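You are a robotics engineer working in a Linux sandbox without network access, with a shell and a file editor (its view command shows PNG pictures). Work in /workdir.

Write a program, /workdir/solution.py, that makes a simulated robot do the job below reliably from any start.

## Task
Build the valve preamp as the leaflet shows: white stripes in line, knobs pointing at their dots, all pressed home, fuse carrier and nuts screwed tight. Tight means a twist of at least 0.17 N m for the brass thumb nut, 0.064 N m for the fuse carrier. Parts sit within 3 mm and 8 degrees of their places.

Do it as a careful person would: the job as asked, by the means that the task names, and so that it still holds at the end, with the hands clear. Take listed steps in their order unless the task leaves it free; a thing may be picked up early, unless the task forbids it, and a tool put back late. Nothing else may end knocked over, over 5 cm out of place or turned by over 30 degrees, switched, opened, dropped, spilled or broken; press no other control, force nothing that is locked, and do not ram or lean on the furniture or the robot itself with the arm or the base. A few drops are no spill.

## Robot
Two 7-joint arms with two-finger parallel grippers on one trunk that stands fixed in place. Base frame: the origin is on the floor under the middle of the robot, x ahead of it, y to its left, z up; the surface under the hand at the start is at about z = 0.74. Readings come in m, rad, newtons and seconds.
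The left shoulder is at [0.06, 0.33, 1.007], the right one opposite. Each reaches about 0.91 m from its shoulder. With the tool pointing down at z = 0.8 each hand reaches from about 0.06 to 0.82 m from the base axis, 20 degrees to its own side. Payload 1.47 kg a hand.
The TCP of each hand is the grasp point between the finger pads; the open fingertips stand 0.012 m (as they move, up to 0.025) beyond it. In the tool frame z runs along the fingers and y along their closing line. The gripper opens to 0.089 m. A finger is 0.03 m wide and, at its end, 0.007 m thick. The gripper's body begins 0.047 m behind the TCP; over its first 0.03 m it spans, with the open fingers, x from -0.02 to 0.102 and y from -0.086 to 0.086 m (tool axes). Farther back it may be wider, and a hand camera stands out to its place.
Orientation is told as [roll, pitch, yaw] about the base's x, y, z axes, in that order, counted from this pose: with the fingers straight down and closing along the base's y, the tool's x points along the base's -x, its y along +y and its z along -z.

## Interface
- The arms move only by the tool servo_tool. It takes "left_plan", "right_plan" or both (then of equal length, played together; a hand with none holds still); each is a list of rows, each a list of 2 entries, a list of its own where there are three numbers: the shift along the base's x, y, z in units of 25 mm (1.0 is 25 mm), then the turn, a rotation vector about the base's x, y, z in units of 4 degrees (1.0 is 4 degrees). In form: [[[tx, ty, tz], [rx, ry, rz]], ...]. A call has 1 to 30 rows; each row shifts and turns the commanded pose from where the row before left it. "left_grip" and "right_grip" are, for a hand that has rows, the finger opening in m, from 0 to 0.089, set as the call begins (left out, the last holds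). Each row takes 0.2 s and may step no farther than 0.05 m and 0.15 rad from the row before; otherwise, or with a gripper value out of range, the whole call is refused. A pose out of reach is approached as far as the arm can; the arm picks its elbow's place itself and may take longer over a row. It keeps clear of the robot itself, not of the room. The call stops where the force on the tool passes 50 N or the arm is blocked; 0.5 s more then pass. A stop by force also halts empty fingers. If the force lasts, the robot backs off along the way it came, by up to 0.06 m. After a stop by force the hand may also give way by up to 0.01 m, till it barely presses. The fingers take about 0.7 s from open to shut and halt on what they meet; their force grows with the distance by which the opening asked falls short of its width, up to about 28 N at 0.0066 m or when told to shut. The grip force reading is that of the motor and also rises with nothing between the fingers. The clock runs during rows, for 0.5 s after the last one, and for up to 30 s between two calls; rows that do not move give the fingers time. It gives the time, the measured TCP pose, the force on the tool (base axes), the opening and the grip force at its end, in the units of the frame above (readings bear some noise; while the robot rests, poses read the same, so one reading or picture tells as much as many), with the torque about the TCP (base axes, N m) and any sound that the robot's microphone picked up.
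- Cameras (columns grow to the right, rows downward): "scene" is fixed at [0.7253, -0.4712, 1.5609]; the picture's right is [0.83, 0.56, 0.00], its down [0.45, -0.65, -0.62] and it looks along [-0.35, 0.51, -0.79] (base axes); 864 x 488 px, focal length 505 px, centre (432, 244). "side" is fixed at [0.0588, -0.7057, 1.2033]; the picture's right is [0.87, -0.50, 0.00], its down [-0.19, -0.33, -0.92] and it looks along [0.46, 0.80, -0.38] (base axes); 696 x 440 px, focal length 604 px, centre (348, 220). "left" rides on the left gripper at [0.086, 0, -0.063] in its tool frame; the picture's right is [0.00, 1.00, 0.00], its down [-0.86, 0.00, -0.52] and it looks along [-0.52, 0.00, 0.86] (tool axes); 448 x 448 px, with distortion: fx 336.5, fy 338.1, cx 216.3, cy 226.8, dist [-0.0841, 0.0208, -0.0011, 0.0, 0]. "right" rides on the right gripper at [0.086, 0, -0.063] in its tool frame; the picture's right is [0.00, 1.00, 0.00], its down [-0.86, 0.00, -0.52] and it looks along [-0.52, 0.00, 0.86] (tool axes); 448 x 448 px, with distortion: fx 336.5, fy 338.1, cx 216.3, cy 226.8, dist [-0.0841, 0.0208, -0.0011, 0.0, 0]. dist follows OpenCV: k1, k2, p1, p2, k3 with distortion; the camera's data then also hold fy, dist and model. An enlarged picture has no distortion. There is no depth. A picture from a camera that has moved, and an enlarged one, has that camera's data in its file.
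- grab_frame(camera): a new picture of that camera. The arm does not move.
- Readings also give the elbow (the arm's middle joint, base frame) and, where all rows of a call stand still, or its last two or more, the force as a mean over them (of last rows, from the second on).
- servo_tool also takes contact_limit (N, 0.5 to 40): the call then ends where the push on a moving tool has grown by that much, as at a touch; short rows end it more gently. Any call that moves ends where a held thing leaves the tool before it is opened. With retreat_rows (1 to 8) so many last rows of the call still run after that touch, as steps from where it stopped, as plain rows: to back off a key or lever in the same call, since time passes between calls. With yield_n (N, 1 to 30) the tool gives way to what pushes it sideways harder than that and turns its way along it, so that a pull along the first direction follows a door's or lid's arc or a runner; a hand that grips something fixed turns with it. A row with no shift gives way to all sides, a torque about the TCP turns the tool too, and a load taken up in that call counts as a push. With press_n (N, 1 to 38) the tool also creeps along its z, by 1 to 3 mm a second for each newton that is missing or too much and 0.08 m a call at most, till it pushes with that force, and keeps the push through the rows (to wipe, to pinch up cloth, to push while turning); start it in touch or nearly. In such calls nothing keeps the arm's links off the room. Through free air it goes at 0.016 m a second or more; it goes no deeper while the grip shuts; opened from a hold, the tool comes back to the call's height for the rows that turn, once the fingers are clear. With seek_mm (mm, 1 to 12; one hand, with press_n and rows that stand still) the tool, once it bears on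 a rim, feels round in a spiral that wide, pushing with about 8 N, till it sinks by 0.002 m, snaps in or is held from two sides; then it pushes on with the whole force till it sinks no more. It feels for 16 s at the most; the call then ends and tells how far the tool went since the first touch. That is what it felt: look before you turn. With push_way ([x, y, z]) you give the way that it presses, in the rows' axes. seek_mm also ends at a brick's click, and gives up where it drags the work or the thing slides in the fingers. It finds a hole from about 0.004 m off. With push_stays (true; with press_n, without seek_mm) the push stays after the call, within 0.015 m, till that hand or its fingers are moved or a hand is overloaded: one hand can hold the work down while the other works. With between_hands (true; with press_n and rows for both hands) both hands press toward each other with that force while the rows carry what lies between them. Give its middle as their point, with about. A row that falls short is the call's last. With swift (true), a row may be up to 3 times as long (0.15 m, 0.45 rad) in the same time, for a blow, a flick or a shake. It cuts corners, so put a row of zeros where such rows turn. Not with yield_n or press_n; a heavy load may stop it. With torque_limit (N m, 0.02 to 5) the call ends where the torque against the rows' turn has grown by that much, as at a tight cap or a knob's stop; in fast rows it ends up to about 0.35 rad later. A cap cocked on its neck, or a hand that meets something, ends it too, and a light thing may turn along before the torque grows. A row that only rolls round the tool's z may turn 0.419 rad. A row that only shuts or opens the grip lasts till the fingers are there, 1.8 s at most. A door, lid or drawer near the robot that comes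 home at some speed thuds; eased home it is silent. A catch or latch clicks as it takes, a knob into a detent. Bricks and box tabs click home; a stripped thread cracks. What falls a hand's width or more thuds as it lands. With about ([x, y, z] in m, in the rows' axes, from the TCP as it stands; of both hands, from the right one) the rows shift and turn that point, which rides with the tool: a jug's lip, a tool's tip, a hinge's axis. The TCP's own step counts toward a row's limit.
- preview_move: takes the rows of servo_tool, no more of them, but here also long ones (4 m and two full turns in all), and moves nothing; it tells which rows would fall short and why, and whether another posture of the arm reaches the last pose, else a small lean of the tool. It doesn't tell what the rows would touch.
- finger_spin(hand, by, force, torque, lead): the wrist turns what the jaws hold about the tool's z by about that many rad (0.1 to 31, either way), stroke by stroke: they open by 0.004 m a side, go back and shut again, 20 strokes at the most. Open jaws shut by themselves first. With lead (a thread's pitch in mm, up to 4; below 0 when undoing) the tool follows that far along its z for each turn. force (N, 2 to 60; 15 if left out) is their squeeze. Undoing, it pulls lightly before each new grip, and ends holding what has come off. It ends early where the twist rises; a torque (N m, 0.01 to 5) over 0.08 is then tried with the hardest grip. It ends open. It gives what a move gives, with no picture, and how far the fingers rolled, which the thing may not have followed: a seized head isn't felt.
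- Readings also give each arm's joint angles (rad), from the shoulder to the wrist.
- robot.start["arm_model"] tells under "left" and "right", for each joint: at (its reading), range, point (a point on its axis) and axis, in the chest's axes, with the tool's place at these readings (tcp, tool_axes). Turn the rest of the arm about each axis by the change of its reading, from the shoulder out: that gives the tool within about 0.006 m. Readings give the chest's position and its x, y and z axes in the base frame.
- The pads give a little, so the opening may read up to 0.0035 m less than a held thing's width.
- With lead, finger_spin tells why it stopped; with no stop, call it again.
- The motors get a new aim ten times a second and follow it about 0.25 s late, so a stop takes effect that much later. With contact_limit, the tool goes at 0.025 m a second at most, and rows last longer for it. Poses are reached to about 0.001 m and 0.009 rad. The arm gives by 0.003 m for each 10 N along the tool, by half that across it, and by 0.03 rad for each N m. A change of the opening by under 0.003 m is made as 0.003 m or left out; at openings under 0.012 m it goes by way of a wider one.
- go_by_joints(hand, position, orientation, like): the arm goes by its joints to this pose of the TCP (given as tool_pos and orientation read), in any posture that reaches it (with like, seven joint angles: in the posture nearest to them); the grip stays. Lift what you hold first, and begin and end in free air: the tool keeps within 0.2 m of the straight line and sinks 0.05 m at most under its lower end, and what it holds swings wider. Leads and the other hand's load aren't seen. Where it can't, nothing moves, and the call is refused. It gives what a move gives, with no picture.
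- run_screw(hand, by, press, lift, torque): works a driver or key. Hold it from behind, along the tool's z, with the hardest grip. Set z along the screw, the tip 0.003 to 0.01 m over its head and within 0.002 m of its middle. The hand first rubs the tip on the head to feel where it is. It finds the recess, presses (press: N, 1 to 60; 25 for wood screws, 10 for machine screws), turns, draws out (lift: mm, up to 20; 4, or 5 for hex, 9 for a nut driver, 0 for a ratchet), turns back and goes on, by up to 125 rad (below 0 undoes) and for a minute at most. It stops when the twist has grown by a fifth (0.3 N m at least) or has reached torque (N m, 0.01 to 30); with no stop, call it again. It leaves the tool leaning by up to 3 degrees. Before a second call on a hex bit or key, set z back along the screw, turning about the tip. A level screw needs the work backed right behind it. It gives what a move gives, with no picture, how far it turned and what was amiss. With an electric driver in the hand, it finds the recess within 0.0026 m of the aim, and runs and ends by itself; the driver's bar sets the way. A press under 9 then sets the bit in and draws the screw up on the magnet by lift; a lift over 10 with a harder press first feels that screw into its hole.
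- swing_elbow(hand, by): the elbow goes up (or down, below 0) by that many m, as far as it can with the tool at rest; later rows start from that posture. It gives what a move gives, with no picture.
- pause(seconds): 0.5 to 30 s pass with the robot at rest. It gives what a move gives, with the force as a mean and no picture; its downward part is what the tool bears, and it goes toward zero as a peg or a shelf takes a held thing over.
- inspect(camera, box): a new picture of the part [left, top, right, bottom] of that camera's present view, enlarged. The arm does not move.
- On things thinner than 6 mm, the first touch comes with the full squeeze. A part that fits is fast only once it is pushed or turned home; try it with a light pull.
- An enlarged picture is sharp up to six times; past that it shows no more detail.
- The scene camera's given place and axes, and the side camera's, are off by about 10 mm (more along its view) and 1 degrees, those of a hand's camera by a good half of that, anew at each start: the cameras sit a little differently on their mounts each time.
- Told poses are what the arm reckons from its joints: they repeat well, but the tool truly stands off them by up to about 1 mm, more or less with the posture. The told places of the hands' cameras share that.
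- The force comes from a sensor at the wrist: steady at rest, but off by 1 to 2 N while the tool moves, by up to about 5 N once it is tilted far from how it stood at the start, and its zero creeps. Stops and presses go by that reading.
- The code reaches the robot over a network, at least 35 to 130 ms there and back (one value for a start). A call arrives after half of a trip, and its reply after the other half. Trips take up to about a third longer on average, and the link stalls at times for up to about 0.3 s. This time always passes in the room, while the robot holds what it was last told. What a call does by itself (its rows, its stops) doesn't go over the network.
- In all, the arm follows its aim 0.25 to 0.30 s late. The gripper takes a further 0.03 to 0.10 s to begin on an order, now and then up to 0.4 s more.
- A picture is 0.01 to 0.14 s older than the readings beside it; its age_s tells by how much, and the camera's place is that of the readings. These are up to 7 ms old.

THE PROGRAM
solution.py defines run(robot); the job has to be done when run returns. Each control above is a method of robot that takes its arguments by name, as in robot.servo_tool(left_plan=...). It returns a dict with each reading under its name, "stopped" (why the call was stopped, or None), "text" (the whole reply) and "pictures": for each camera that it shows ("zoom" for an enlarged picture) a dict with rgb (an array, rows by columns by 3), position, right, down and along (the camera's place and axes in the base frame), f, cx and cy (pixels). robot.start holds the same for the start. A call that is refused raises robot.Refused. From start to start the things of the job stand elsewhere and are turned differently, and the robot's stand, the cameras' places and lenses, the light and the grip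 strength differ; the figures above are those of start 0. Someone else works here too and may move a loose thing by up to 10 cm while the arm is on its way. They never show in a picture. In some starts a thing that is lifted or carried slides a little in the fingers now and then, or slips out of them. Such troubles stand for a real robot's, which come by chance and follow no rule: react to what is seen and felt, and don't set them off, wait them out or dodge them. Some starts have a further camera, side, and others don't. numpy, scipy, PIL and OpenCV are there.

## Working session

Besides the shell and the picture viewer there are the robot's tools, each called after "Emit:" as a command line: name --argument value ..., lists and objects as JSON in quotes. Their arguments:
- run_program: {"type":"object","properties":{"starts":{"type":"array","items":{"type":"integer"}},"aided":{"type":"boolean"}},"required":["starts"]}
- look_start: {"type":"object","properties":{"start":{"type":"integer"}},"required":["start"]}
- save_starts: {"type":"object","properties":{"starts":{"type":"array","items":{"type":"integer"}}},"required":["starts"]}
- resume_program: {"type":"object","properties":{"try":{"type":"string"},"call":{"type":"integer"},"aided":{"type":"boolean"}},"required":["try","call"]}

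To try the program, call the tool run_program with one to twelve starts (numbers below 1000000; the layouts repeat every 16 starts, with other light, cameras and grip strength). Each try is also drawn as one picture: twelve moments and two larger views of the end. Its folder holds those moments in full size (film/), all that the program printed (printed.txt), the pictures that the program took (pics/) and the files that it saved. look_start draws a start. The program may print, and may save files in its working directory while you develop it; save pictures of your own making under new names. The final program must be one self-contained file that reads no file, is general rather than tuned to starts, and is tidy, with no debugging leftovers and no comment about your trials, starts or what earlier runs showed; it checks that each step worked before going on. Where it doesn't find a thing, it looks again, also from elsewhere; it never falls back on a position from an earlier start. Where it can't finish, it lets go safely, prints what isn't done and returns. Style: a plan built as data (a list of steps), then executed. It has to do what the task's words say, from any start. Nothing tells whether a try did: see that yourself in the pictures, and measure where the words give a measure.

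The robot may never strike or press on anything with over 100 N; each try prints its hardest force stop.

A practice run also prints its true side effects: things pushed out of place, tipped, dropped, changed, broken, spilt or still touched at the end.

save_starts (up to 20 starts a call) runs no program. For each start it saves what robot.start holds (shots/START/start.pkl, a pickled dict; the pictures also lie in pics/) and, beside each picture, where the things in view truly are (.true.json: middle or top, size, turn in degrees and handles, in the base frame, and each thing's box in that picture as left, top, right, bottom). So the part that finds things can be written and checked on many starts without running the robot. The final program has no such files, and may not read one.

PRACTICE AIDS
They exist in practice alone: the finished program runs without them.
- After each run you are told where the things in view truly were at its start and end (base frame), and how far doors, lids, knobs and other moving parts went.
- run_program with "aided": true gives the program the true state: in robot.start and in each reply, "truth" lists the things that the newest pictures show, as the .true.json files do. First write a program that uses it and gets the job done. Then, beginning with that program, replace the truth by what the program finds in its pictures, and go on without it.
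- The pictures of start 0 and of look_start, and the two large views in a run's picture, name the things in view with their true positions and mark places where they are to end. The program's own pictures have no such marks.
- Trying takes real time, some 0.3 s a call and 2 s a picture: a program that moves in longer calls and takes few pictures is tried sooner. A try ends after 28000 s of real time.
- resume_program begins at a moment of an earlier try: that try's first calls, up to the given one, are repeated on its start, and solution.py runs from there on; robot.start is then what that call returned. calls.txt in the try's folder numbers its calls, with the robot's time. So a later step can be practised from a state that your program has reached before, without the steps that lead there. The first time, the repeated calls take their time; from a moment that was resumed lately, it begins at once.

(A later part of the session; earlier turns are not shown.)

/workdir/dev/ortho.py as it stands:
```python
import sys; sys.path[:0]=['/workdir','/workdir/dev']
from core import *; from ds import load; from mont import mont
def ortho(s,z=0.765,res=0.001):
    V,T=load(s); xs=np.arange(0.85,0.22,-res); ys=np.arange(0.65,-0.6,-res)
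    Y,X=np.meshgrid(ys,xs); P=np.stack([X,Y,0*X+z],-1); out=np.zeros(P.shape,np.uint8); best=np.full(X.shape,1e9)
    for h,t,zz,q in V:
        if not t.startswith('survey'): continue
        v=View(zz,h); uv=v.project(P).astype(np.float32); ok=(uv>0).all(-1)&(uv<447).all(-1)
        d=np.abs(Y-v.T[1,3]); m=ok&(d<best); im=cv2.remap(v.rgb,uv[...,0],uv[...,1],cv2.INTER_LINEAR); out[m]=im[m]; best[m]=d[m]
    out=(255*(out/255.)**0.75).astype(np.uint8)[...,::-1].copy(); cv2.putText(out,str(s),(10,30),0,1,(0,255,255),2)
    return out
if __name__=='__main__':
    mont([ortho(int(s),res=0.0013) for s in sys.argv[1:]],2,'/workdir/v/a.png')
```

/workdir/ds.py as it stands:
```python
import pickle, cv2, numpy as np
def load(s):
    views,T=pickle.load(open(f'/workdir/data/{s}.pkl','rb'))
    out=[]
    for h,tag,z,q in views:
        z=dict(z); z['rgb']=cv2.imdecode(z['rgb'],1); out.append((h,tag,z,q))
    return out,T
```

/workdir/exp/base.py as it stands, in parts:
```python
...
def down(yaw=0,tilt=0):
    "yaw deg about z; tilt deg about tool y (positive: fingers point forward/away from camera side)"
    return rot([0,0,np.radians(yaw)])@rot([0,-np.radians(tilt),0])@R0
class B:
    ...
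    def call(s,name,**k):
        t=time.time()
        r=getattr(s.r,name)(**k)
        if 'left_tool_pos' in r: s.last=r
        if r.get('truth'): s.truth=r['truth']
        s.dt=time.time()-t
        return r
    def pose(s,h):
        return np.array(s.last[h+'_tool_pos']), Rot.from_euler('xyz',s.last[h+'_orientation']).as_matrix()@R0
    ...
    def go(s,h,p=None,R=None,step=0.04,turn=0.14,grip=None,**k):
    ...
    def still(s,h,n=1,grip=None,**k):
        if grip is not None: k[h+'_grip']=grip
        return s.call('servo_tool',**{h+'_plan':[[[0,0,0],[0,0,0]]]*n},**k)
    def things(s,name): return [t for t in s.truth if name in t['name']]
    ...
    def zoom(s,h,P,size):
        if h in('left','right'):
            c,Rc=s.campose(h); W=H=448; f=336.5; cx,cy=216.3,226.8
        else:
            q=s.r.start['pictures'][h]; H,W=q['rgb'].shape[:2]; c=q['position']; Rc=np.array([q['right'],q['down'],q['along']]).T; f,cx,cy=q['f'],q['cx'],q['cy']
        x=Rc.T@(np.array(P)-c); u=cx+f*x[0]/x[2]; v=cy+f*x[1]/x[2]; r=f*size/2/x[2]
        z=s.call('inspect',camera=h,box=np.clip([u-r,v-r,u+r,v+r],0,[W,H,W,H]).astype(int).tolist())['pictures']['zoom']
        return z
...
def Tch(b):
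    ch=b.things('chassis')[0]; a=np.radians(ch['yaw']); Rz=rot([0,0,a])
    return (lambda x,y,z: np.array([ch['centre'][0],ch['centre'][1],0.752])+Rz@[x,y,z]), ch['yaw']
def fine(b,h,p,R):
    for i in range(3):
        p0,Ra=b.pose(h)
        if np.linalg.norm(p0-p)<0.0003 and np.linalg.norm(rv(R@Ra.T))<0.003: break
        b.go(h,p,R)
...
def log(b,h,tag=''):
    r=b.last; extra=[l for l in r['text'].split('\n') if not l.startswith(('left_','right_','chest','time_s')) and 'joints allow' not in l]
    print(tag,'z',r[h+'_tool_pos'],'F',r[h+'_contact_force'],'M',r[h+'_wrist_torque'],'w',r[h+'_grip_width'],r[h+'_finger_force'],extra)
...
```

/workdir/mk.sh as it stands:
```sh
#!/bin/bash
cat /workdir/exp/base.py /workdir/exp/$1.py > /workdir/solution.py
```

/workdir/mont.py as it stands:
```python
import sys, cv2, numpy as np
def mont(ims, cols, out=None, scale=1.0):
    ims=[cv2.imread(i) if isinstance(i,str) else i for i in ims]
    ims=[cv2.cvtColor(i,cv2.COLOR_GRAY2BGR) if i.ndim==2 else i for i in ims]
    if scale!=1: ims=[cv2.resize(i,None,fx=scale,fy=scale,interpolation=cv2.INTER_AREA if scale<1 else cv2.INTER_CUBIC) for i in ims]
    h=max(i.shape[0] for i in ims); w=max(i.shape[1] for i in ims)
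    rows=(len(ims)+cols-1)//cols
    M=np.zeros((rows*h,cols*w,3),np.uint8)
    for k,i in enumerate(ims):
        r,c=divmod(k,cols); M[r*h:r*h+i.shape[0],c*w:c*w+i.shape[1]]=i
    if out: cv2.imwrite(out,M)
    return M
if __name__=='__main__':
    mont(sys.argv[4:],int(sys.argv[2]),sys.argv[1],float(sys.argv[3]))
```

View /workdir/v/o1.png

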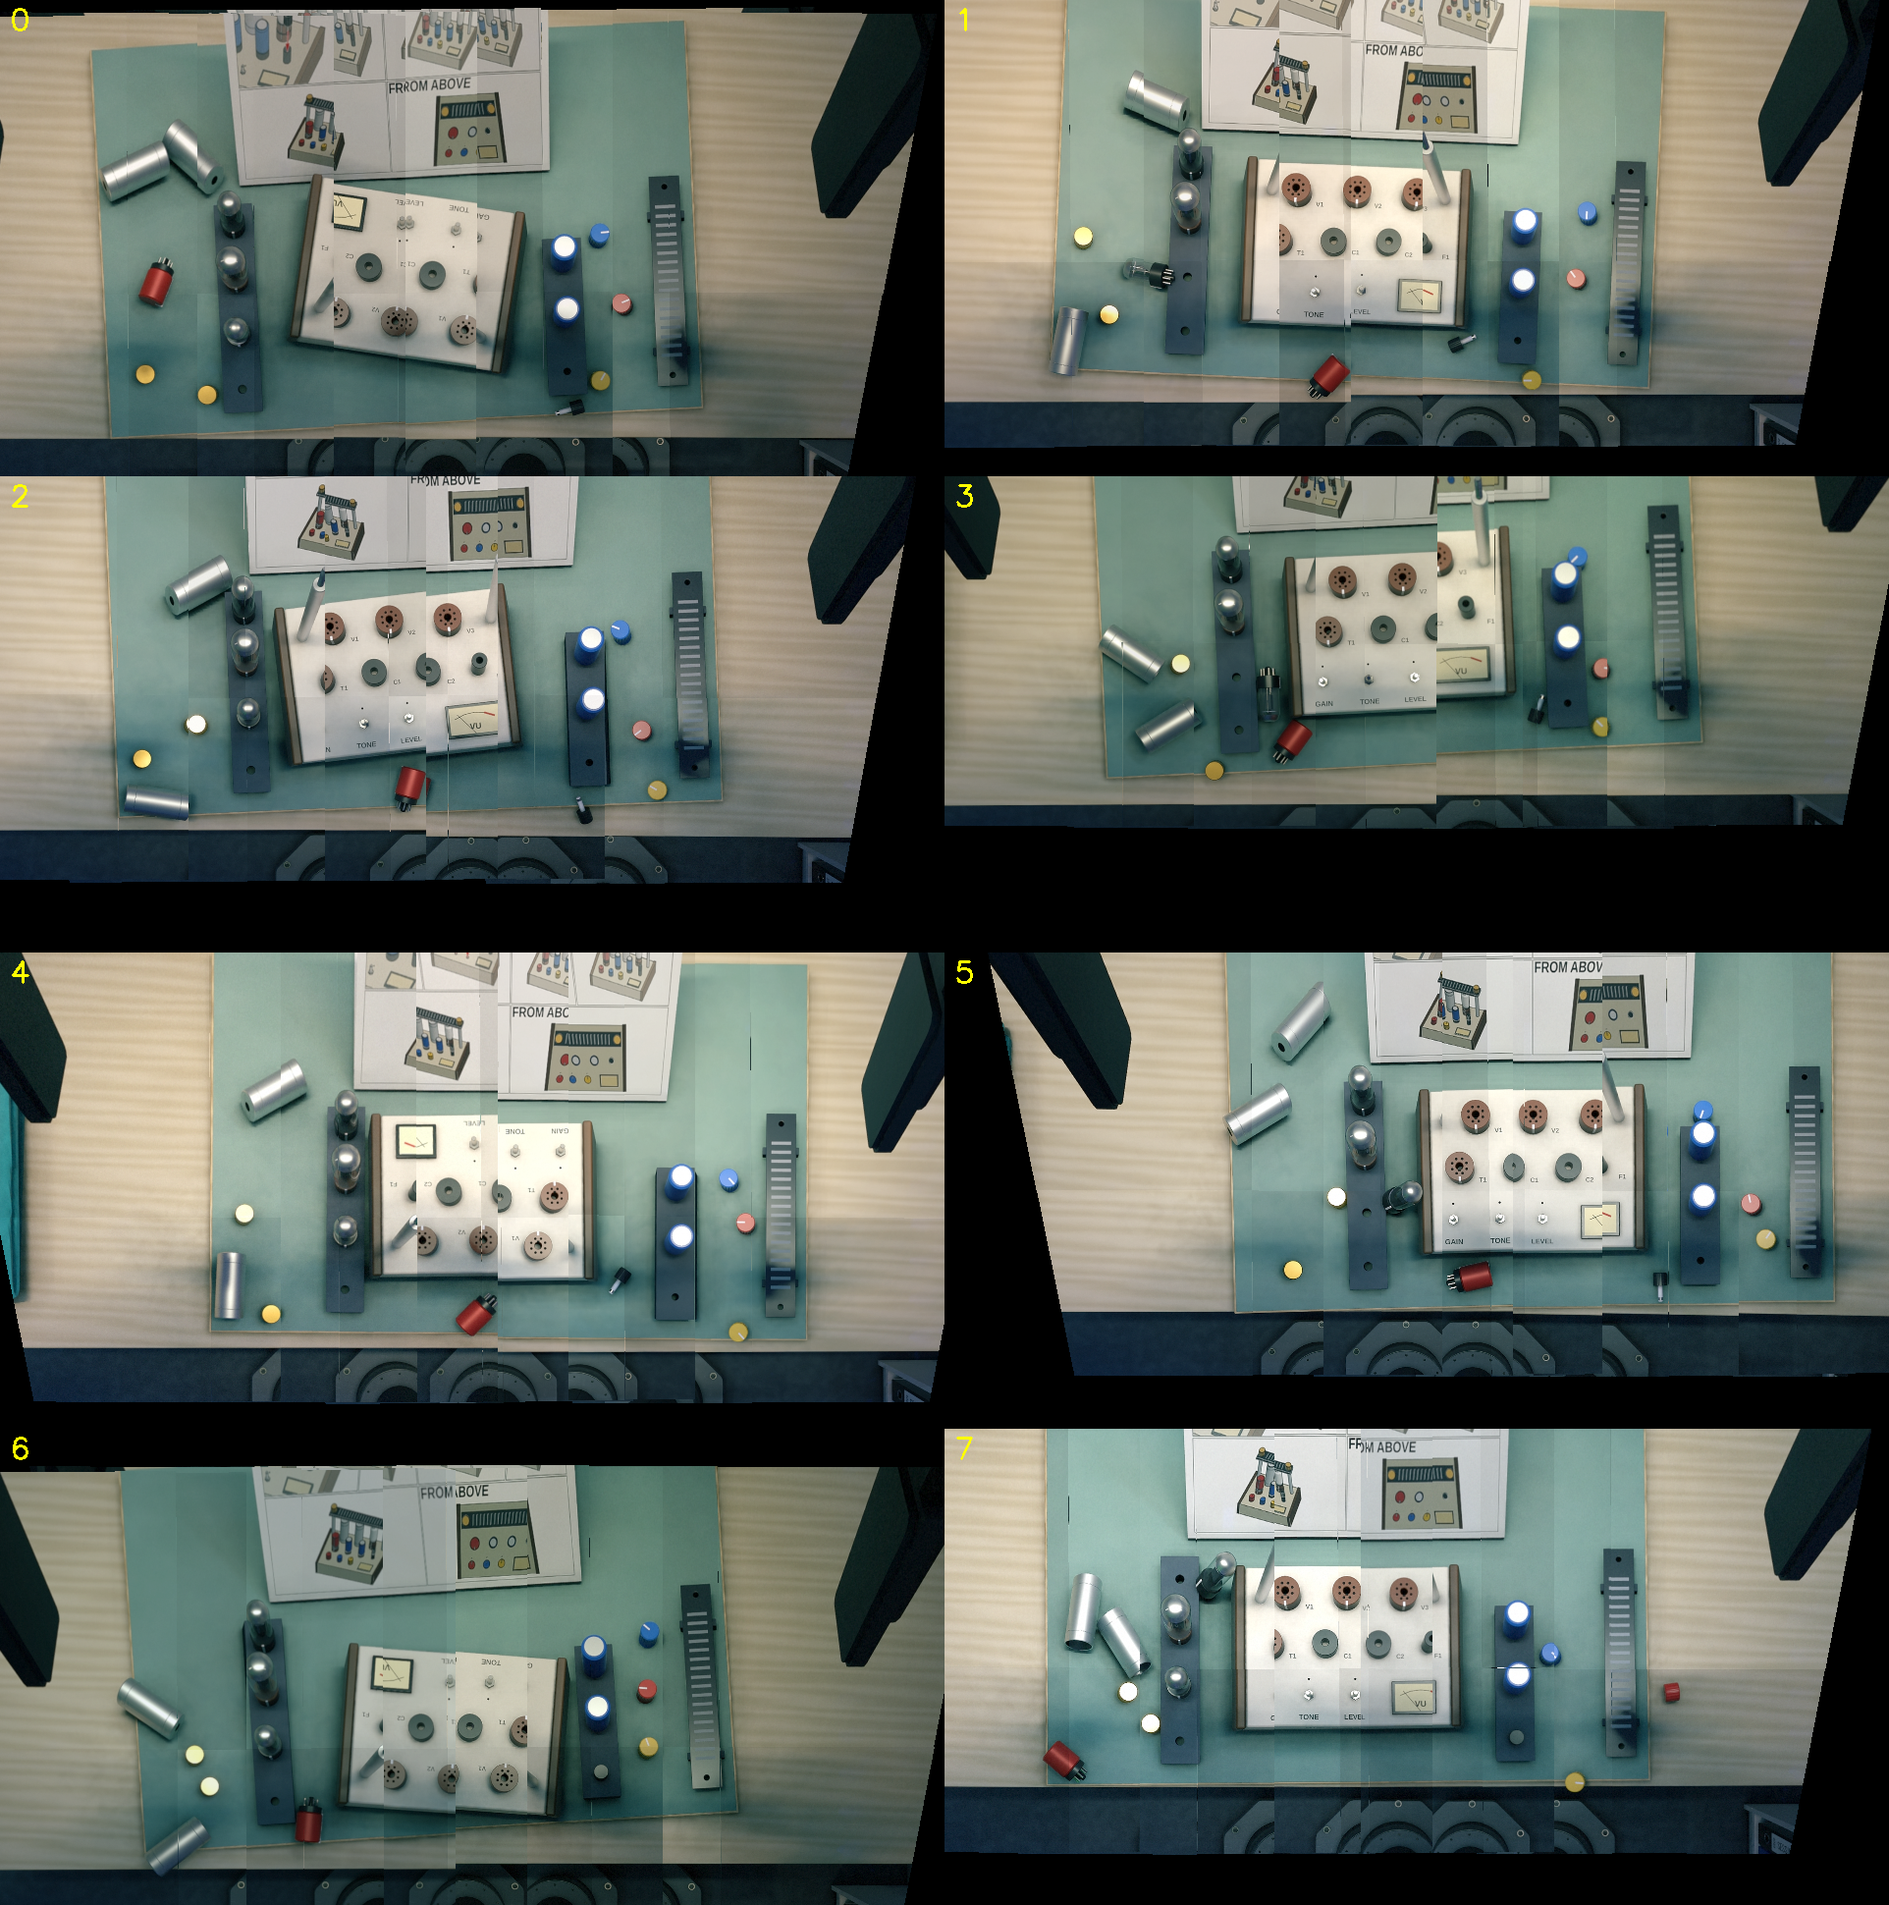

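View /workdir/v/o2.png

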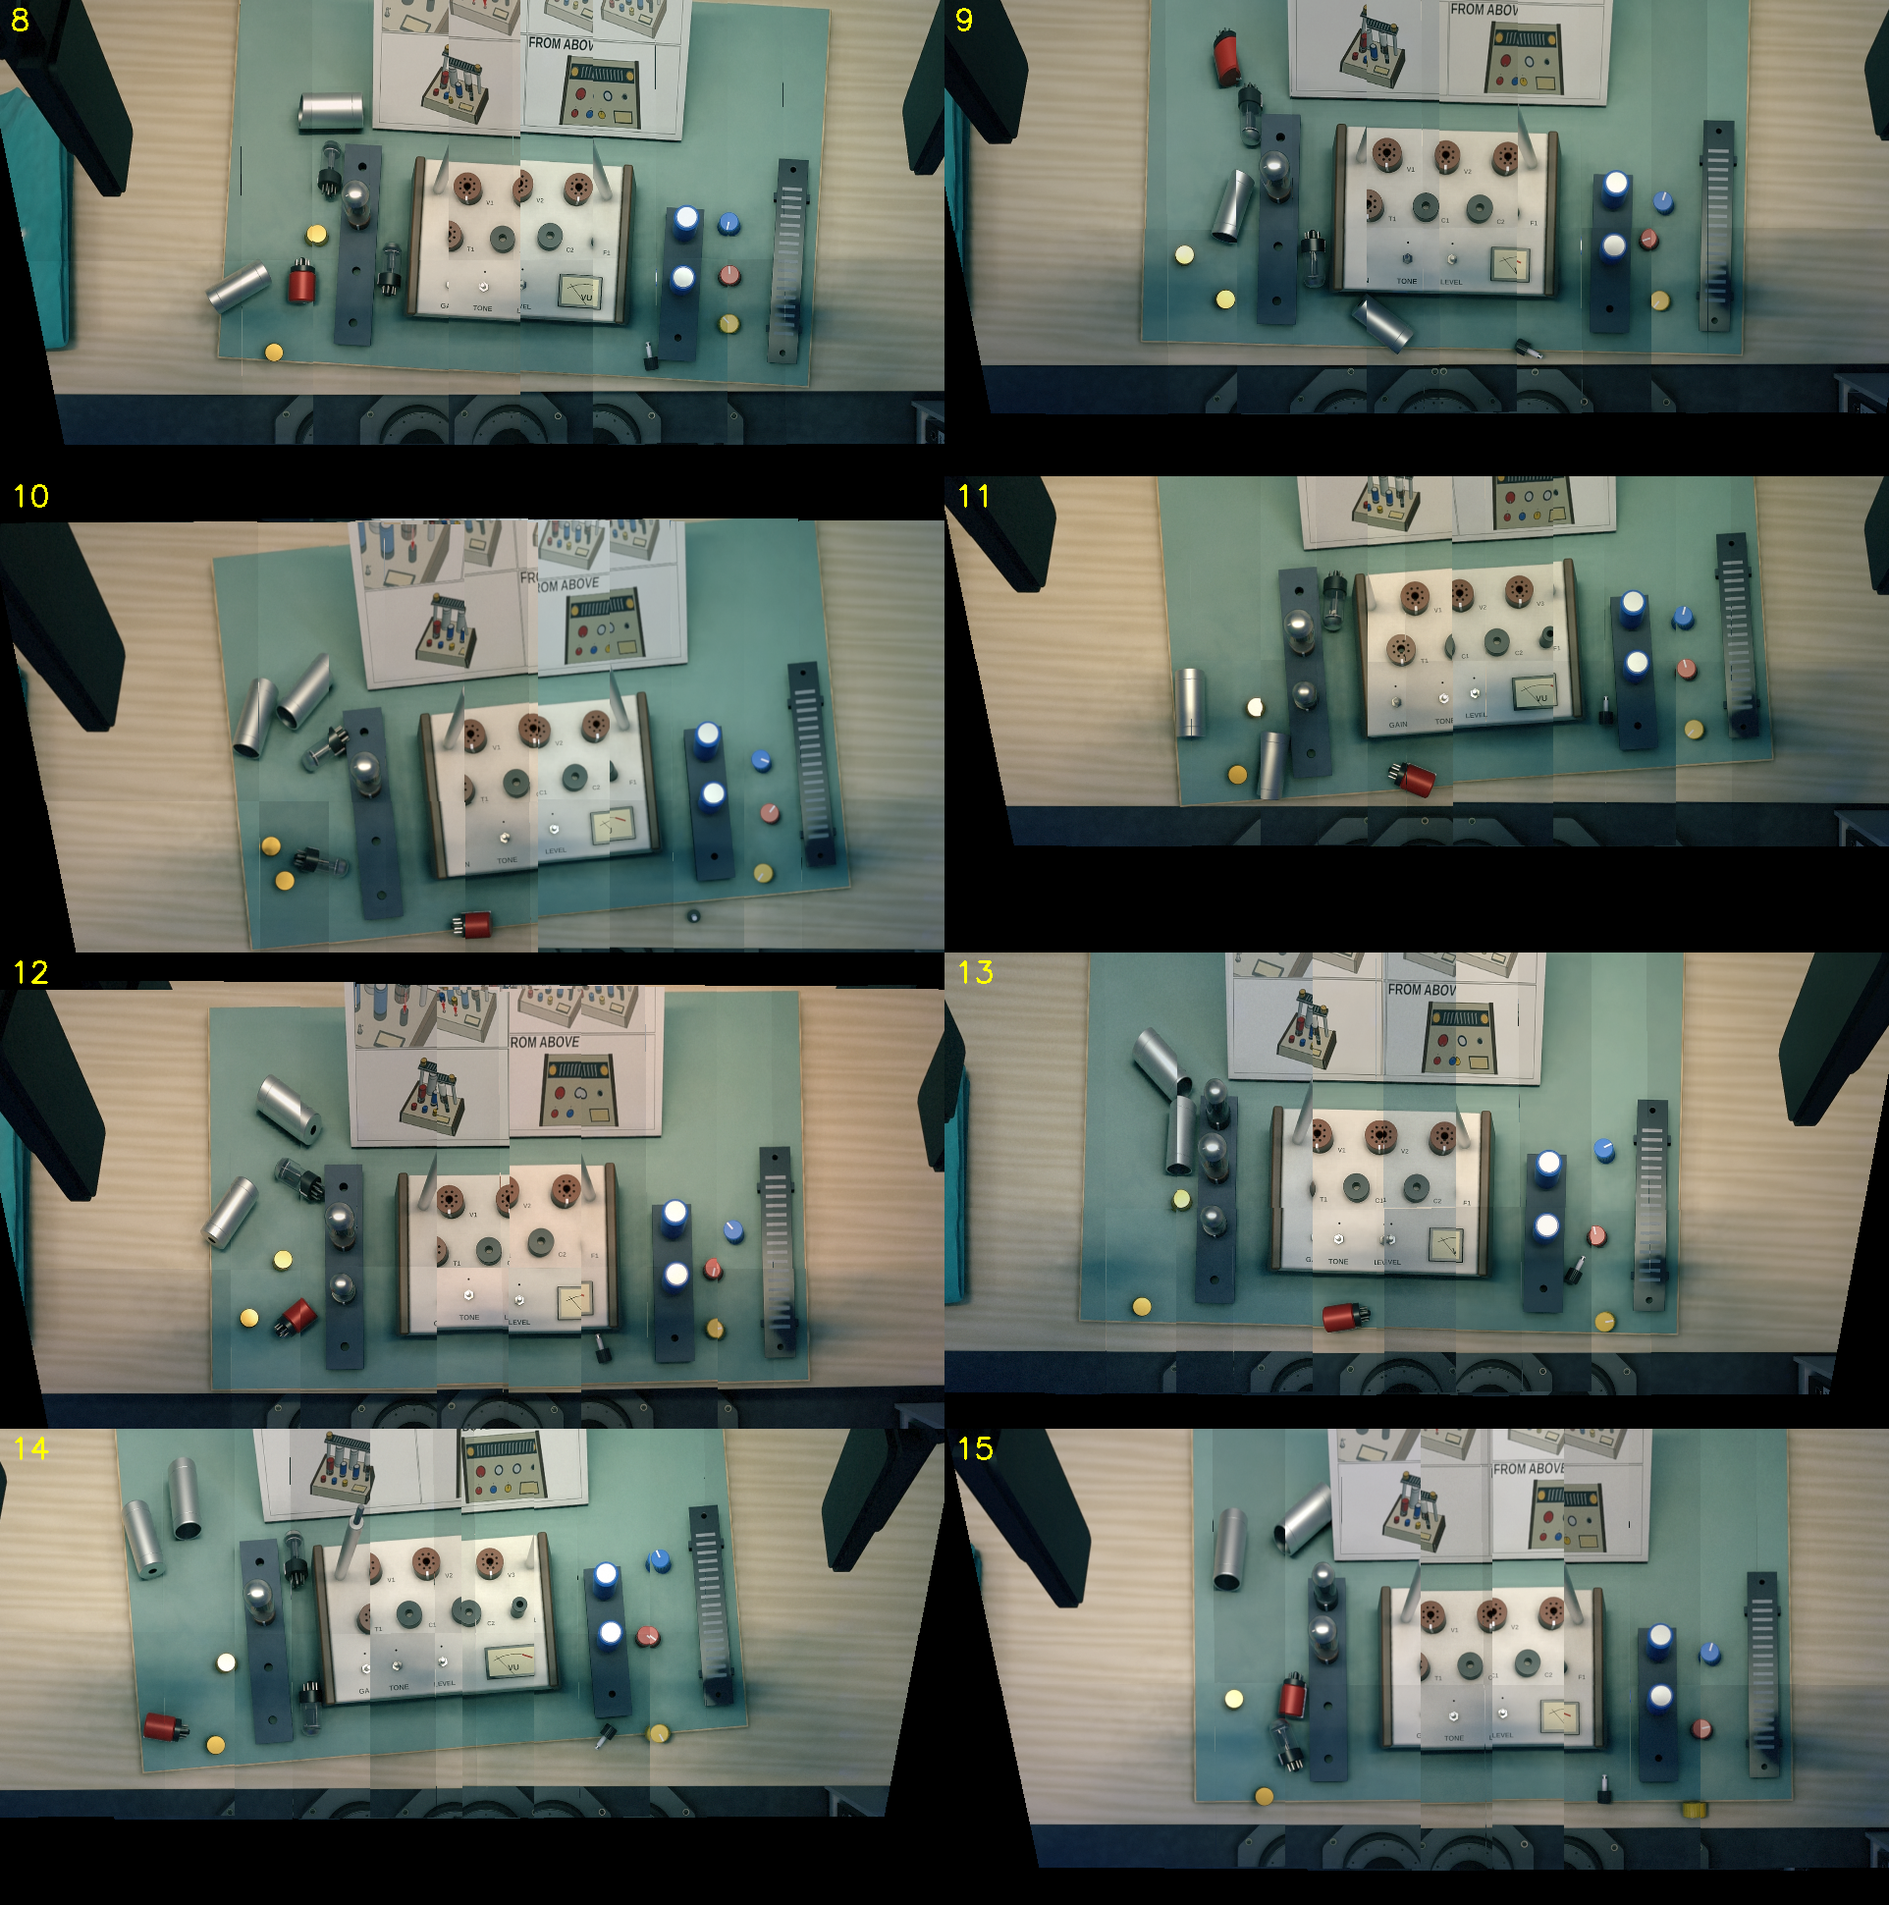

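```bash
cd /workdir && python3 - <<'E'
from ds import load
for s in (6,12):
    V,T=load(s)
    for t in T: print(s,t['name'],t['centre'],t.get('size'),t.get('yaw'),[k for k in t if k not in('name','centre','size','yaw')])
E
python3 - <<'E'
import sys; sys.path[:0]=['/workdir','/workdir/dev']
from ortho import *
im=ortho(12,z=.771,res=0.0005); cv2.imwrite('/workdir/v/a.png',im[250:1150,450:1100])
E
```

```text
6 preamp chassis [0.441, 0.048, 0.834] [0.304, 0.194, 0.165] 86.0 ['tilt', 'foot_top_z']
6 black valve guard [0.508, -0.285, 0.766] [0.272, 0.04, 0.008] 4.0 ['tilt', 'foot_top_z']
6 small valve [0.432, 0.291, 0.791] [0.031, 0.031, 0.073] -86.0 ['tilt', 'foot_top_z']
6 small valve [0.571, 0.3, 0.791] [0.031, 0.031, 0.073] -86.0 ['tilt', 'foot_top_z']
6 large valve [0.501, 0.296, 0.799] [0.033, 0.033, 0.089] -86.0 ['tilt', 'foot_top_z']
6 red input transformer [0.338, 0.242, 0.769] [0.034, 0.034, 0.059] -92.0 ['tilt', 'foot_top_z']
6 blue capacitor [0.459, -0.148, 0.793] [0.03, 0.03, 0.054] -86.0 ['tilt', 'foot_top_z']
6 screening can [0.302, 0.415, 0.771] [0.038, 0.038, 0.083] 129.0 ['tilt', 'foot_top_z']
6 brass thumb nut [0.381, 0.373, 0.76] [0.025, 0.025, 0.016] 8.0 ['tilt', 'foot_top_z']
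6 blue capacitor [0.529, -0.143, 0.793] [0.03, 0.03, 0.054] -86.0 ['tilt', 'foot_top_z']
6 screening can [0.482, 0.45, 0.771] [0.038, 0.038, 0.083] 58.0 ['tilt', 'foot_top_z']
6 brass thumb nut [0.423, 0.393, 0.76] [0.025, 0.025, 0.016] 75.0 ['tilt', 'foot_top_z']
6 fuse carrier [0.389, -0.152, 0.774] [0.019, 0.019, 0.038] -86.0 ['tilt', 'foot_top_z']
6 red pointer knob [0.505, -0.214, 0.761] [0.025, 0.025, 0.019] -4.0 ['tilt', 'foot_top_z']
6 blue pointer knob [0.582, -0.217, 0.761] [0.025, 0.025, 0.019] -41.0 ['tilt', 'foot_top_z']
6 yellow pointer knob [0.427, -0.216, 0.761] [0.025, 0.025, 0.019] -69.0 ['tilt', 'foot_top_z']
12 preamp chassis [0.445, -0.024, 0.834] [0.304, 0.194, 0.165] -90.0 ['tilt', 'foot_top_z']
12 black valve guard [0.448, -0.384, 0.766] [0.272, 0.04, 0.008] 0.0 ['tilt', 'foot_top_z']
12 small valve [0.404, 0.195, 0.791] [0.031, 0.031, 0.073] -90.0 ['tilt', 'foot_top_z']
12 small valve [0.554, 0.253, 0.767] [0.031, 0.031, 0.073] -22.0 ['tilt', 'foot_top_z']
12 large valve [0.474, 0.196, 0.799] [0.033, 0.033, 0.089] -90.0 ['tilt', 'foot_top_z']
12 red input transformer [0.368, 0.263, 0.769] [0.034, 0.034, 0.059] 39.0 ['tilt', 'foot_top_z']
12 blue capacitor [0.407, -0.245, 0.793] [0.03, 0.03, 0.054] -90.0 ['tilt', 'foot_top_z']
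12 screening can [0.507, 0.347, 0.771] [0.038, 0.038, 0.083] -124.0 ['tilt', 'foot_top_z']
12 brass thumb nut [0.371, 0.321, 0.76] [0.025, 0.025, 0.016] -151.0 ['tilt', 'foot_top_z']
12 blue capacitor [0.477, -0.244, 0.793] [0.03, 0.03, 0.054] -90.0 ['tilt', 'foot_top_z']
12 screening can [0.642, 0.268, 0.771] [0.038, 0.038, 0.083] -37.0 ['tilt', 'foot_top_z']
12 brass thumb nut [0.448, 0.277, 0.76] [0.025, 0.025, 0.016] -111.0 ['tilt', 'foot_top_z']
12 fuse carrier [0.326, -0.15, 0.761] [0.019, 0.019, 0.038] -74.0 ['tilt', 'foot_top_z']
12 red pointer knob [0.427, -0.299, 0.761] [0.025, 0.025, 0.019] 78.0 ['tilt', 'foot_top_z']
12 blue pointer knob [0.477, -0.328, 0.761] [0.025, 0.025, 0.019] -50.0 ['tilt', 'foot_top_z']
12 yellow pointer knob [0.349, -0.3, 0.761] [0.025, 0.025, 0.019] -169.0 ['tilt', 'foot_top_z']
```

```bash
cd /workdir && cat > exp/e6.py <<'E'
YAW={'left':0,'right':0}
def turn(b,h,yaw):
    while abs(yaw-YAW[h])>1e-6:
        YAW[h]+=np.clip(yaw-YAW[h],-120,120); b.go(h,None,down(YAW[h]))
def trav(b,h,p,yaw,z=1.0):
    p0,_=b.pose(h); b.go(h,[p0[0],p0[1],z]); turn(b,h,yaw); b.go(h,[p[0],p[1],z],down(yaw)); b.go(h,p+[0,0,.01],down(yaw)); b.go(h,p,down(yaw)); fine(b,h,p,down(yaw))
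def pk(b,h,P,yaw,w):
    b.still(h,1,grip=w+0.016); trav(b,h,P,yaw); b.still(h,3,grip=0); log(b,h,'grasp'); return abs(b.last[h+'_grip_width']-w)<.004
def seek(b,h,Q,n=25,mm=4):
    b.go(h,Q-[0,0,0.02],step=0.001,contact_limit=3); log(b,h,'touch')
    b.still(h,3,press_n=n,seek_mm=mm); log(b,h,'seek')
def leave(b,h,w,P,name):
    b.still(h,3,grip=w); log(b,h,'open'); b.go(h,b.pose(h)[0]+[0,0,0.05]); b.zoom(h,P,0.06); b.call('grab_frame',camera=h); print('TRUTH',[(t['centre'],t['yaw'],t['tilt'],t['foot_top_z']) for t in b.things(name)])
def run(robot):
    b=B(robot); b.verbose=False; ch,cy=Tch(b); T=b.truth
    th=lambda n:[t for t in T if n in t['name']]
    b.go('left',[0.33,0.5,1.1],down(0)); h='right'; b.go(h,None,down(0))
    for nm,x,err in (('red pointer',-.10,0),('blue pointer',-.045,12),('yellow pointer',.01,25)):
        t=th(nm)[0]; P=np.array([*t['centre'][:2],0.752+0.029])
        if not pk(b,h,P,-270,0.025): continue
        y=-270+cy-t['yaw']+err; Q=ch(x,-.058,.078+0.029); trav(b,h,Q,y); b.zoom(h,ch(x,-.058,.07),0.06); seek(b,h,Q)
        if 'snap' not in b.last['text'] and err:
            for k in range(6):
                b.call('servo_tool',right_plan=[[[0,0,0],[0,0,-.25]]]*4,press_n=8); log(b,h,'turn')
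            b.still(h,3,press_n=25,seek_mm=2); log(b,h,'seek')
        leave(b,h,0.04,ch(x,-.058,.06),nm)
    t=th('fuse')[0]; P=np.array([*t['centre'][:2],0.793+0.011])
    pk(b,h,P,-90,0.019); Q=ch(.1,0,.074+P[2]-0.755+0.004); trav(b,h,Q,-90); b.zoom(h,ch(.1,0,.08),0.06); seek(b,h,Q,8,3); b.zoom(h,ch(.1,0,.08),0.06)
    b.go(h,b.pose(h)[0]+[0,0,0.0005]); log(b,h,'rest')
    for tq in (0.07,0.1,0.15,0.25):
        r=b.call('finger_spin',hand=h,by=12,torque=tq,lead=1.0); log(b,h,'spin %g'%tq); print(r['right_joint angles'],r['right_orientation']); b.zoom(h,ch(.1,0,.08),0.04)
    leave(b,h,0.04,ch(.1,0,.08),'fuse'); b.go(h,[0.4,0,1.0]); b.go(h,None,down(-90)); YAW[h]=-90
    t=th('guard')[0]; P=np.array([*t['centre'][:2],0.757+0.024])
    pk(b,h,P,t['yaw'],0.04); Q=ch(0,.058,.165+P[2]-0.762+0.004); trav(b,h,Q,cy-180,1.02); log(b,h,'above')
    seek(b,h,Q,10,4); leave(b,h,0.06,ch(0,.058,.15),'guard')
    b.go(h,[0.33,-0.45,1.1]); h='left'
    for t,x in zip(th('nut'),(-.12,.12)):
        P=np.array([*t['centre'][:2],0.752+0.029])
        if not pk(b,h,P,30,0.025): continue
        Q=ch(x,.058,.165+0.029+0.004); trav(b,h,Q,90); b.zoom(h,ch(x,.058,.165),0.06); seek(b,h,Q,8,3); b.zoom(h,ch(x,.058,.165),0.06)
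        for tq in (0.2,0.2,0.3,0.5) if x<0 else (.25,.25):
            r=b.call('finger_spin',hand=h,by=31,torque=tq,lead=1.0); log(b,h,'spin %g'%tq); print(r['left_joint angles'],r['left_orientation']); b.zoom(h,ch(x,.058,.16),0.05)
        leave(b,h,0.04,ch(x,.058,.16),'nut'); b.go(h,[0.4,0.2,1.0]); b.go(h,None,down(90)); YAW[h]=90
E
./mk.sh e6
```

```text
(no output)
```

Emit:
run_program --starts '[6]' --aided true

```text
start 6: the program ran to its end; ended at 421 s after 210 calls; force stops 0; side effects: none; picture: runs/012_start6/film.png
truly, at the start (base frame, m): preamp chassis middle [0.441, 0.048, 0.834], turned 86.0 degrees; black valve guard middle [0.508, -0.285, 0.766], turned 4.0 degrees; small valve middle [0.432, 0.291, 0.791], turned -86.0 degrees; small valve middle [0.571, 0.3, 0.791], turned -86.0 degrees; large valve middle [0.501, 0.296, 0.799], turned -86.0 degrees; red input transformer middle [0.338, 0.242, 0.769], turned -92.0 degrees; blue capacitor middle [0.459, -0.148, 0.793], turned -86.0 degrees; screening can middle [0.302, 0.415, 0.771], turned 129.0 degrees; brass thumb nut middle [0.381, 0.373, 0.76], turned 8.0 degrees; blue capacitor middle [0.529, -0.143, 0.793], turned -86.0 degrees; screening can middle [0.482, 0.45, 0.771], turned 58.0 degrees; brass thumb nut middle [0.423, 0.393, 0.76], turned 75.0 degrees; fuse carrier middle [0.389, -0.152, 0.774], turned -86.0 degrees; red pointer knob middle [0.505, -0.214, 0.761], turned -4.0 degrees; blue pointer knob middle [0.582, -0.217, 0.761], turned -41.0 degrees; yellow pointer knob middle [0.427, -0.216, 0.761], turned -69.0 degrees
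truly, at the end (base frame, m): preamp chassis middle [0.422, 0.047, 0.834], turned 83.0 degrees; black valve guard middle [0.381, 0.04, 0.854], turned -93.0 degrees; small valve middle [0.431, 0.291, 0.791], turned -86.0 degrees; small valve middle [0.571, 0.3, 0.791], turned -86.0 degrees; large valve middle [0.501, 0.296, 0.799], turned -86.0 degrees; red input transformer middle [0.337, 0.239, 0.769], turned -96.0 degrees; blue capacitor middle [0.459, -0.148, 0.793], turned -86.0 degrees; screening can middle [0.298, 0.413, 0.77], turned -145.0 degrees; brass thumb nut middle [0.366, -0.116, 0.764], turned 13.0 degrees; blue capacitor middle [0.529, -0.143, 0.793], turned -86.0 degrees; screening can middle [0.478, 0.453, 0.77], turned 143.0 degrees; brass thumb nut middle [0.388, 0.155, 0.91], turned 31.0 degrees; fuse carrier middle [0.435, 0.146, 0.827], turned -104.0 degrees; red pointer knob middle [0.467, -0.06, 0.815], turned 82.0 degrees; blue pointer knob middle [0.474, -0.005, 0.815], turned 96.0 degrees; yellow pointer knob middle [0.481, 0.049, 0.815], turned 107.0 degrees
0.2] M [0.02, -0.05, 0.01] w 0.0 21.5 ['fingers rolled: 0.175', 'strokes: 1', 'stopped: the grip shut on nothing']
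[0.983, 0.223, -0.058, 1.895, 0.056, 1.03, -1.412] [0.012, 0.033, 0.833]
spin 0.2 z [0.3678, -0.0935, 0.9224] F [-0.4, -0.3, 0.3] M [0.05, -0.07, 0.02] w 0.0 21.6 ['fingers rolled: 0.0', 'strokes: 0', 'stopped: the jaws are shut, and hold nothing']
[0.983, 0.223, -0.058, 1.895, 0.056, 1.03, -1.412] [0.012, 0.033, 0.833]
spin 0.3 z [0.3678, -0.0935, 0.9224] F [-0.2, -0.3, 0.1] M [0.06, -0.04, 0.02] w 0.0 22.2 ['fingers rolled: 0.0', 'strokes: 0', 'stopped: the jaws are shut, and hold nothing']
[0.983, 0.223, -0.058, 1.895, 0.056, 1.03, -1.412] [0.012, 0.033, 0.833]
spin 0.5 z [0.3678, -0.0935, 0.9224] F [-0.5, -0.2, 0.2] M [0.04, -0.07, 0.02] w 0.0 21.6 ['fingers rolled: 0.0', 'strokes: 0', 'stopped: the jaws are shut, and hold nothing']
[0.983, 0.223, -0.058, 1.895, 0.056, 1.03, -1.412] [0.012, 0.033, 0.833]
open z [0.3686, -0.0949, 0.9223] F [2.2, -4.2, -1.4] M [-0.06, -0.11, 0.01] w 0.0397 0.0 []
TRUTH [([0.366, -0.116, 0.764], 13.0, 86, [0.747, 0.781]), ([0.423, 0.393, 0.76], 75.0, 0, [0.752, 0.768])]
grasp z [0.4224, 0.393, 0.7806] F [-0.3, -0.2, 0.4] M [0.03, -0.06, 0.02] w 0.0248 27.9 []
STOPPED stopped in row 7 (left hand): the force on the tool changed by as much as was asked; the commanded pose now lies on the row's line, as far along as the tool got
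touch z [0.3916, 0.1721, 0.9458] F [-0.3, -0.4, 0.5] M [0.05, -0.05, 0.01] w 0.0248 28.0 ["stopped in row 7 (left hand): the force on the tool changed by as much as was asked; the commanded pose now lies on the row's line, as far along as the tool got"]
seek z [0.3963, 0.1662, 0.9427] F [2.6, -0.3, 6.8] M [0.1, -0.04, -0.02] w 0.0248 28.3 ['the left tool went since the first touch: [0.0045, -0.0057, -0.0031]']
spin 0.25 z [0.3842, 0.1693, 0.9464] F [-0.4, -0.7, 1.1] M [0.08, -0.05, 0.0] w 0.0 22.6 ['fingers rolled: 1.745', 'strokes: 2', 'stopped: the grip shut on nothing']
[0.337, -0.326, 0.117, 2.426, 0.038, 1.061, 0.257] [-0.009, -0.019, 2.971]
spin 0.25 z [0.3843, 0.1693, 0.9465] F [-0.5, -0.7, 0.9] M [0.07, -0.06, 0.0] w 0.0 22.8 ['fingers rolled: 0.0', 'strokes: 0', 'stopped: the jaws are shut, and hold nothing']
[0.337, -0.326, 0.117, 2.426, 0.038, 1.061, 0.257] [-0.009, -0.019, 2.971]
open z [0.3843, 0.1693, 0.9465] F [-0.4, -0.4, 0.4] M [0.06, -0.06, -0.01] w 0.0399 0.1 []
TRUTH [([0.366, -0.116, 0.764], 13.0, 86, [0.747, 0.781]), ([0.388, 0.155, 0.91], 31.0, 21, [0.897, 0.924])]
```

```bash
cd /workdir && cat > short.sh <<'E'
#!/bin/bash
sed -e 's/stopped in row \([0-9]*\) ([a-z]* hand): the force on the tool changed by as much as was asked; the commanded pose now lies on the row.s line, as far along as the tool got/touch@\1/g' -e 's/the [a-z]* tool went since the first touch/went/' "$1" | grep -v '^STOPPED touch'
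E
chmod +x short.sh; ./short.sh runs/012_start6/printed.txt | head -64 | cut -c1-260; python3 mont.py v/a.png 6 0.7 runs/012_start6/pics/*zoom.png
```

```text
grasp z [0.5054, -0.2146, 0.7808] F [-0.3, -0.1, 0.0] M [0.02, -0.03, 0.0] w 0.0248 27.9 []
touch z [0.4911, -0.0557, 0.8388] F [0.6, -0.3, 0.5] M [-0.01, -0.01, 0.0] w 0.0248 27.9 ["touch@20"]
seek z [0.4913, -0.0556, 0.8334] F [0.0, 0.0, -0.2] M [-0.02, -0.05, 0.02] w 0.0248 27.2 ['went: [-0.0005, -0.0004, -0.0014]', 'heard: snap', 'stopped in row 3 (right hand): it sank and bears again, or is held from two sides; the commanded pose is now the meas
open z [0.4914, -0.0555, 0.8335] F [0.1, 0.0, 0.3] M [-0.01, 0.01, 0.0] w 0.0399 0.1 []
TRUTH [([0.491, -0.056, 0.815], 85.0, 0, [0.805, 0.824])]
grasp z [0.5818, -0.2167, 0.7806] F [-0.2, 0.1, -0.1] M [-0.04, -0.03, -0.01] w 0.0248 27.9 []
touch z [0.4962, -0.0017, 0.8449] F [-0.2, -0.1, 0.0] M [-0.01, -0.02, -0.01] w 0.0248 27.7 ["touch@18"]
seek z [0.4947, -0.0009, 0.8328] F [0.1, -0.4, 1.6] M [-0.07, -0.03, -0.03] w 0.0248 28.0 ['went: [-0.0015, 0.0006, -0.0121]', 'heard: snap', 'stopped in row 3 (right hand): it sank and bears again, or is held from two sides; the commanded pose is now the meas
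open z [0.4948, -0.0009, 0.8329] F [0.0, 0.1, 0.0] M [-0.04, 0.0, 0.0] w 0.0399 0.1 []
TRUTH [([0.495, -0.001, 0.815], 99.0, 0, [0.805, 0.824])]
grasp z [0.4263, -0.2165, 0.7813] F [0.1, 0.3, 0.0] M [-0.04, -0.06, 0.0] w 0.0248 28.0 []
touch z [0.4991, 0.0545, 0.843] F [-0.8, 0.5, -0.4] M [-0.02, -0.05, 0.0] w 0.0248 28.0 ["touch@18"]
seek z [0.4995, 0.055, 0.8341] F [-0.3, 1.3, -0.6] M [-0.03, -0.03, 0.01] w 0.0248 28.1 ['went: [0.0, 0.0003, -0.0012]', 'heard: snap', 'stopped in row 3 (right hand): it sank and bears again, or is held from two sides; the commanded pose is now the measured o
open z [0.4995, 0.055, 0.8341] F [-0.3, 0.2, -0.2] M [-0.06, -0.03, 0.0] w 0.0403 0.1 []
TRUTH [([0.499, 0.054, 0.815], 110.0, 0, [0.805, 0.824])]
grasp z [0.3888, -0.152, 0.8052] F [16.4, -3.0, 9.2] M [0.74, 1.35, -1.36] w 0.0189 27.8 []
touch z [0.4484, 0.148, 0.8767] F [0.0, 0.2, 0.4] M [-0.03, -0.02, 0.0] w 0.0189 27.6 ["touch@6"]
seek z [0.4456, 0.1447, 0.8586] F [1.0, -0.1, 0.7] M [-0.05, -0.03, -0.01] w 0.0189 27.9 ['went: [-0.0028, -0.0035, -0.0178]', 'stopped in row 3 (right hand): it sank and bears again, or is held from two sides; the commanded pose is now the measured one']
rest z [0.4456, 0.1447, 0.8586] F [0.1, -0.2, 0.1] M [-0.03, -0.06, -0.01] w 0.0189 28.0 []
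spin 0.07 z [0.4455, 0.1442, 0.8583] F [0.1, -0.2, -0.2] M [-0.03, 0.03, 0.01] w 0.0283 0.2 ['fingers rolled: 0.192', 'strokes: 2', 'stopped: the twist at the wrist rose to the torque asked for']
[1.34, 0.661, -0.586, 1.545, 0.396, 1.056, -0.586] [0.005, -0.002, -1.901]
spin 0.1 z [0.4453, 0.1439, 0.8582] F [-0.5, -0.3, -0.2] M [-0.02, -0.02, 0.02] w 0.0283 0.2 ['fingers rolled: 0.017', 'strokes: 2', 'stopped: the twist at the wrist rose to the torque asked for']
[1.326, 0.653, -0.571, 1.555, 0.394, 1.044, -0.56] [-0.002, 0.007, -1.929]
spin 0.15 z [0.4455, 0.1443, 0.8588] F [-0.1, 0.0, -0.3] M [-0.03, 0.0, -0.01] w 0.0283 0.1 ['fingers rolled: 0.017', 'strokes: 2', 'stopped: the twist at the wrist rose to the torque asked for']
[1.312, 0.641, -0.552, 1.566, 0.394, 1.03, -0.543] [-0.012, 0.019, -1.951]
spin 0.25 z [0.4478, 0.1438, 0.8732] F [1.4, -1.7, 1.1] M [0.11, 0.13, 0.07] w 0.0888 0.0 ['stopped: the force on the tool changed by as much as was asked; the commanded pose is now the measured one', 'fingers rolled: 0.017', 'strokes: 1']
[1.162, 0.59, -0.365, 1.539, 0.251, 1.051, -0.323] [-0.016, 0.01, -2.087]
open z [0.4454, 0.1441, 0.8726] F [-0.5, -0.1, -0.1] M [-0.01, -0.07, -0.01] w 0.0403 0.0 []
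TRUTH [([0.435, 0.146, 0.827], -103.0, 0, [0.808, 0.846])]
grasp z [0.5078, -0.2851, 0.7814] F [0.0, 0.1, -0.2] M [0.01, -0.05, 0.01] w 0.0399 27.7 []
above z [0.3827, 0.0529, 0.94] F [-0.1, 0.2, -1.7] M [-0.03, 0.0, 0.0] w 0.0399 27.8 []
touch z [0.3827, 0.0524, 0.9363] F [0.2, 0.0, -1.9] M [-0.08, -0.03, 0.07] w 0.0399 28.6 ["touch@6"]
seek z [0.3862, 0.0564, 0.8822] F [0.3, 0.4, 1.1] M [-0.08, -0.05, 0.1] w 0.0399 27.6 ['went: [0.0029, 0.0029, -0.0475]', 'stopped in row 3 (right hand): it sank and bears again, or is held from two sides; the commanded pose is now the measured one']
open z [0.3865, 0.057, 0.8821] F [-0.2, 0.1, -0.3] M [-0.03, -0.01, 0.0] w 0.0605 0.2 []
TRUTH [([0.386, 0.058, 0.869], -93.0, 24, [0.809, 0.929])]
grasp z [0.3813, 0.3729, 0.7811] F [-0.3, 0.3, 0.4] M [0.0, -0.03, 0.0] w 0.0248 27.9 []
touch z [0.3747, -0.0674, 0.935] F [0.2, -0.3, 0.7] M [0.07, 0.03, -0.01] w 0.0248 27.5 ["touch@18"]
seek z [0.3759, -0.0788, 0.9233] F [-0.2, -1.5, 1.6] M [0.07, -0.05, 0.02] w 0.0248 27.9 ['went: [0.001, -0.0111, -0.0114]', 'stopped in row 3 (left hand): it sank and bears again, or is held from two sides; the commanded pose is now the measured one']
spin 0.2 z [0.3678, -0.0935, 0.9224] F [-0.3, -0.1, 0.2] M [0.02, -0.05, 0.01] w 0.0 21.5 ['fingers rolled: 0.175', 'strokes: 1', 'stopped: the grip shut on nothing']
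[0.983, 0.223, -0.058, 1.895, 0.056, 1.03, -1.412] [0.012, 0.033, 0.833]
spin 0.2 z [0.3678, -0.0935, 0.9224] F [-0.4, -0.3, 0.3] M [0.05, -0.07, 0.02] w 0.0 21.6 ['fingers rolled: 0.0', 'strokes: 0', 'stopped: the jaws are shut, and hold nothing']
[0.983, 0.223, -0.058, 1.895, 0.056, 1.03, -1.412] [0.012, 0.033, 0.833]
spin 0.3 z [0.3678, -0.0935, 0.9224] F [-0.2, -0.3, 0.1] M [0.06, -0.04, 0.02] w 0.0 22.2 ['fingers rolled: 0.0', 'strokes: 0', 'stopped: the jaws are shut, and hold nothing']
[0.983, 0.223, -0.058, 1.895, 0.056, 1.03, -1.412] [0.012, 0.033, 0.833]
spin 0.5 z [0.3678, -0.0935, 0.9224] F [-0.5, -0.2, 0.2] M [0.04, -0.07, 0.02] w 0.0 21.6 ['fingers rolled: 0.0', 'strokes: 0', 'stopped: the jaws are shut, and hold nothing']
[0.983, 0.223, -0.058, 1.895, 0.056, 1.03, -1.412] [0.012, 0.033, 0.833]
open z [0.3686, -0.0949, 0.9223] F [2.2, -4.2, -1.4] M [-0.06, -0.11, 0.01] w 0.0397 0.0 []
TRUTH [([0.366, -0.116, 0.764], 13.0, 86, [0.747, 0.781]), ([0.423, 0.393, 0.76], 75.0, 0, [0.752, 0.768])]
grasp z [0.4224, 0.393, 0.7806] F [-0.3, -0.2, 0.4] M [0.03, -0.06, 0.02] w 0.0248 27.9 []
touch z [0.3916, 0.1721, 0.9458] F [-0.3, -0.4, 0.5] M [0.05, -0.05, 0.01] w 0.0248 28.0 ["touch@7"]
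seek z [0.3963, 0.1662, 0.9427] F [2.6, -0.3, 6.8] M [0.1, -0.04, -0.02] w 0.0248 28.3 ['went: [0.0045, -0.0057, -0.0031]']
spin 0.25 z [0.3842, 0.1693, 0.9464] F [-0.4, -0.7, 1.1] M [0.08, -0.05, 0.0] w 0.0 22.6 ['fingers rolled: 1.745', 'strokes: 2', 'stopped: the grip shut on nothing']
[0.337, -0.326, 0.117, 2.426, 0.038, 1.061, 0.257] [-0.009, -0.019, 2.971]
spin 0.25 z [0.3843, 0.1693, 0.9465] F [-0.5, -0.7, 0.9] M [0.07, -0.06, 0.0] w 0.0 22.8 ['fingers rolled: 0.0', 'strokes: 0', 'stopped: the jaws are shut, and hold nothing']
[0.337, -0.326, 0.117, 2.426, 0.038, 1.061, 0.257] [-0.009, -0.019, 2.971]
open z [0.3843, 0.1693, 0.9465] F [-0.4, -0.4, 0.4] M [0.06, -0.06, -0.01] w 0.0399 0.1 []
TRUTH [([0.366, -0.116, 0.764], 13.0, 86, [0.747, 0.781]), ([0.388, 0.155, 0.91], 31.0, 21, [0.897, 0.924])]
```

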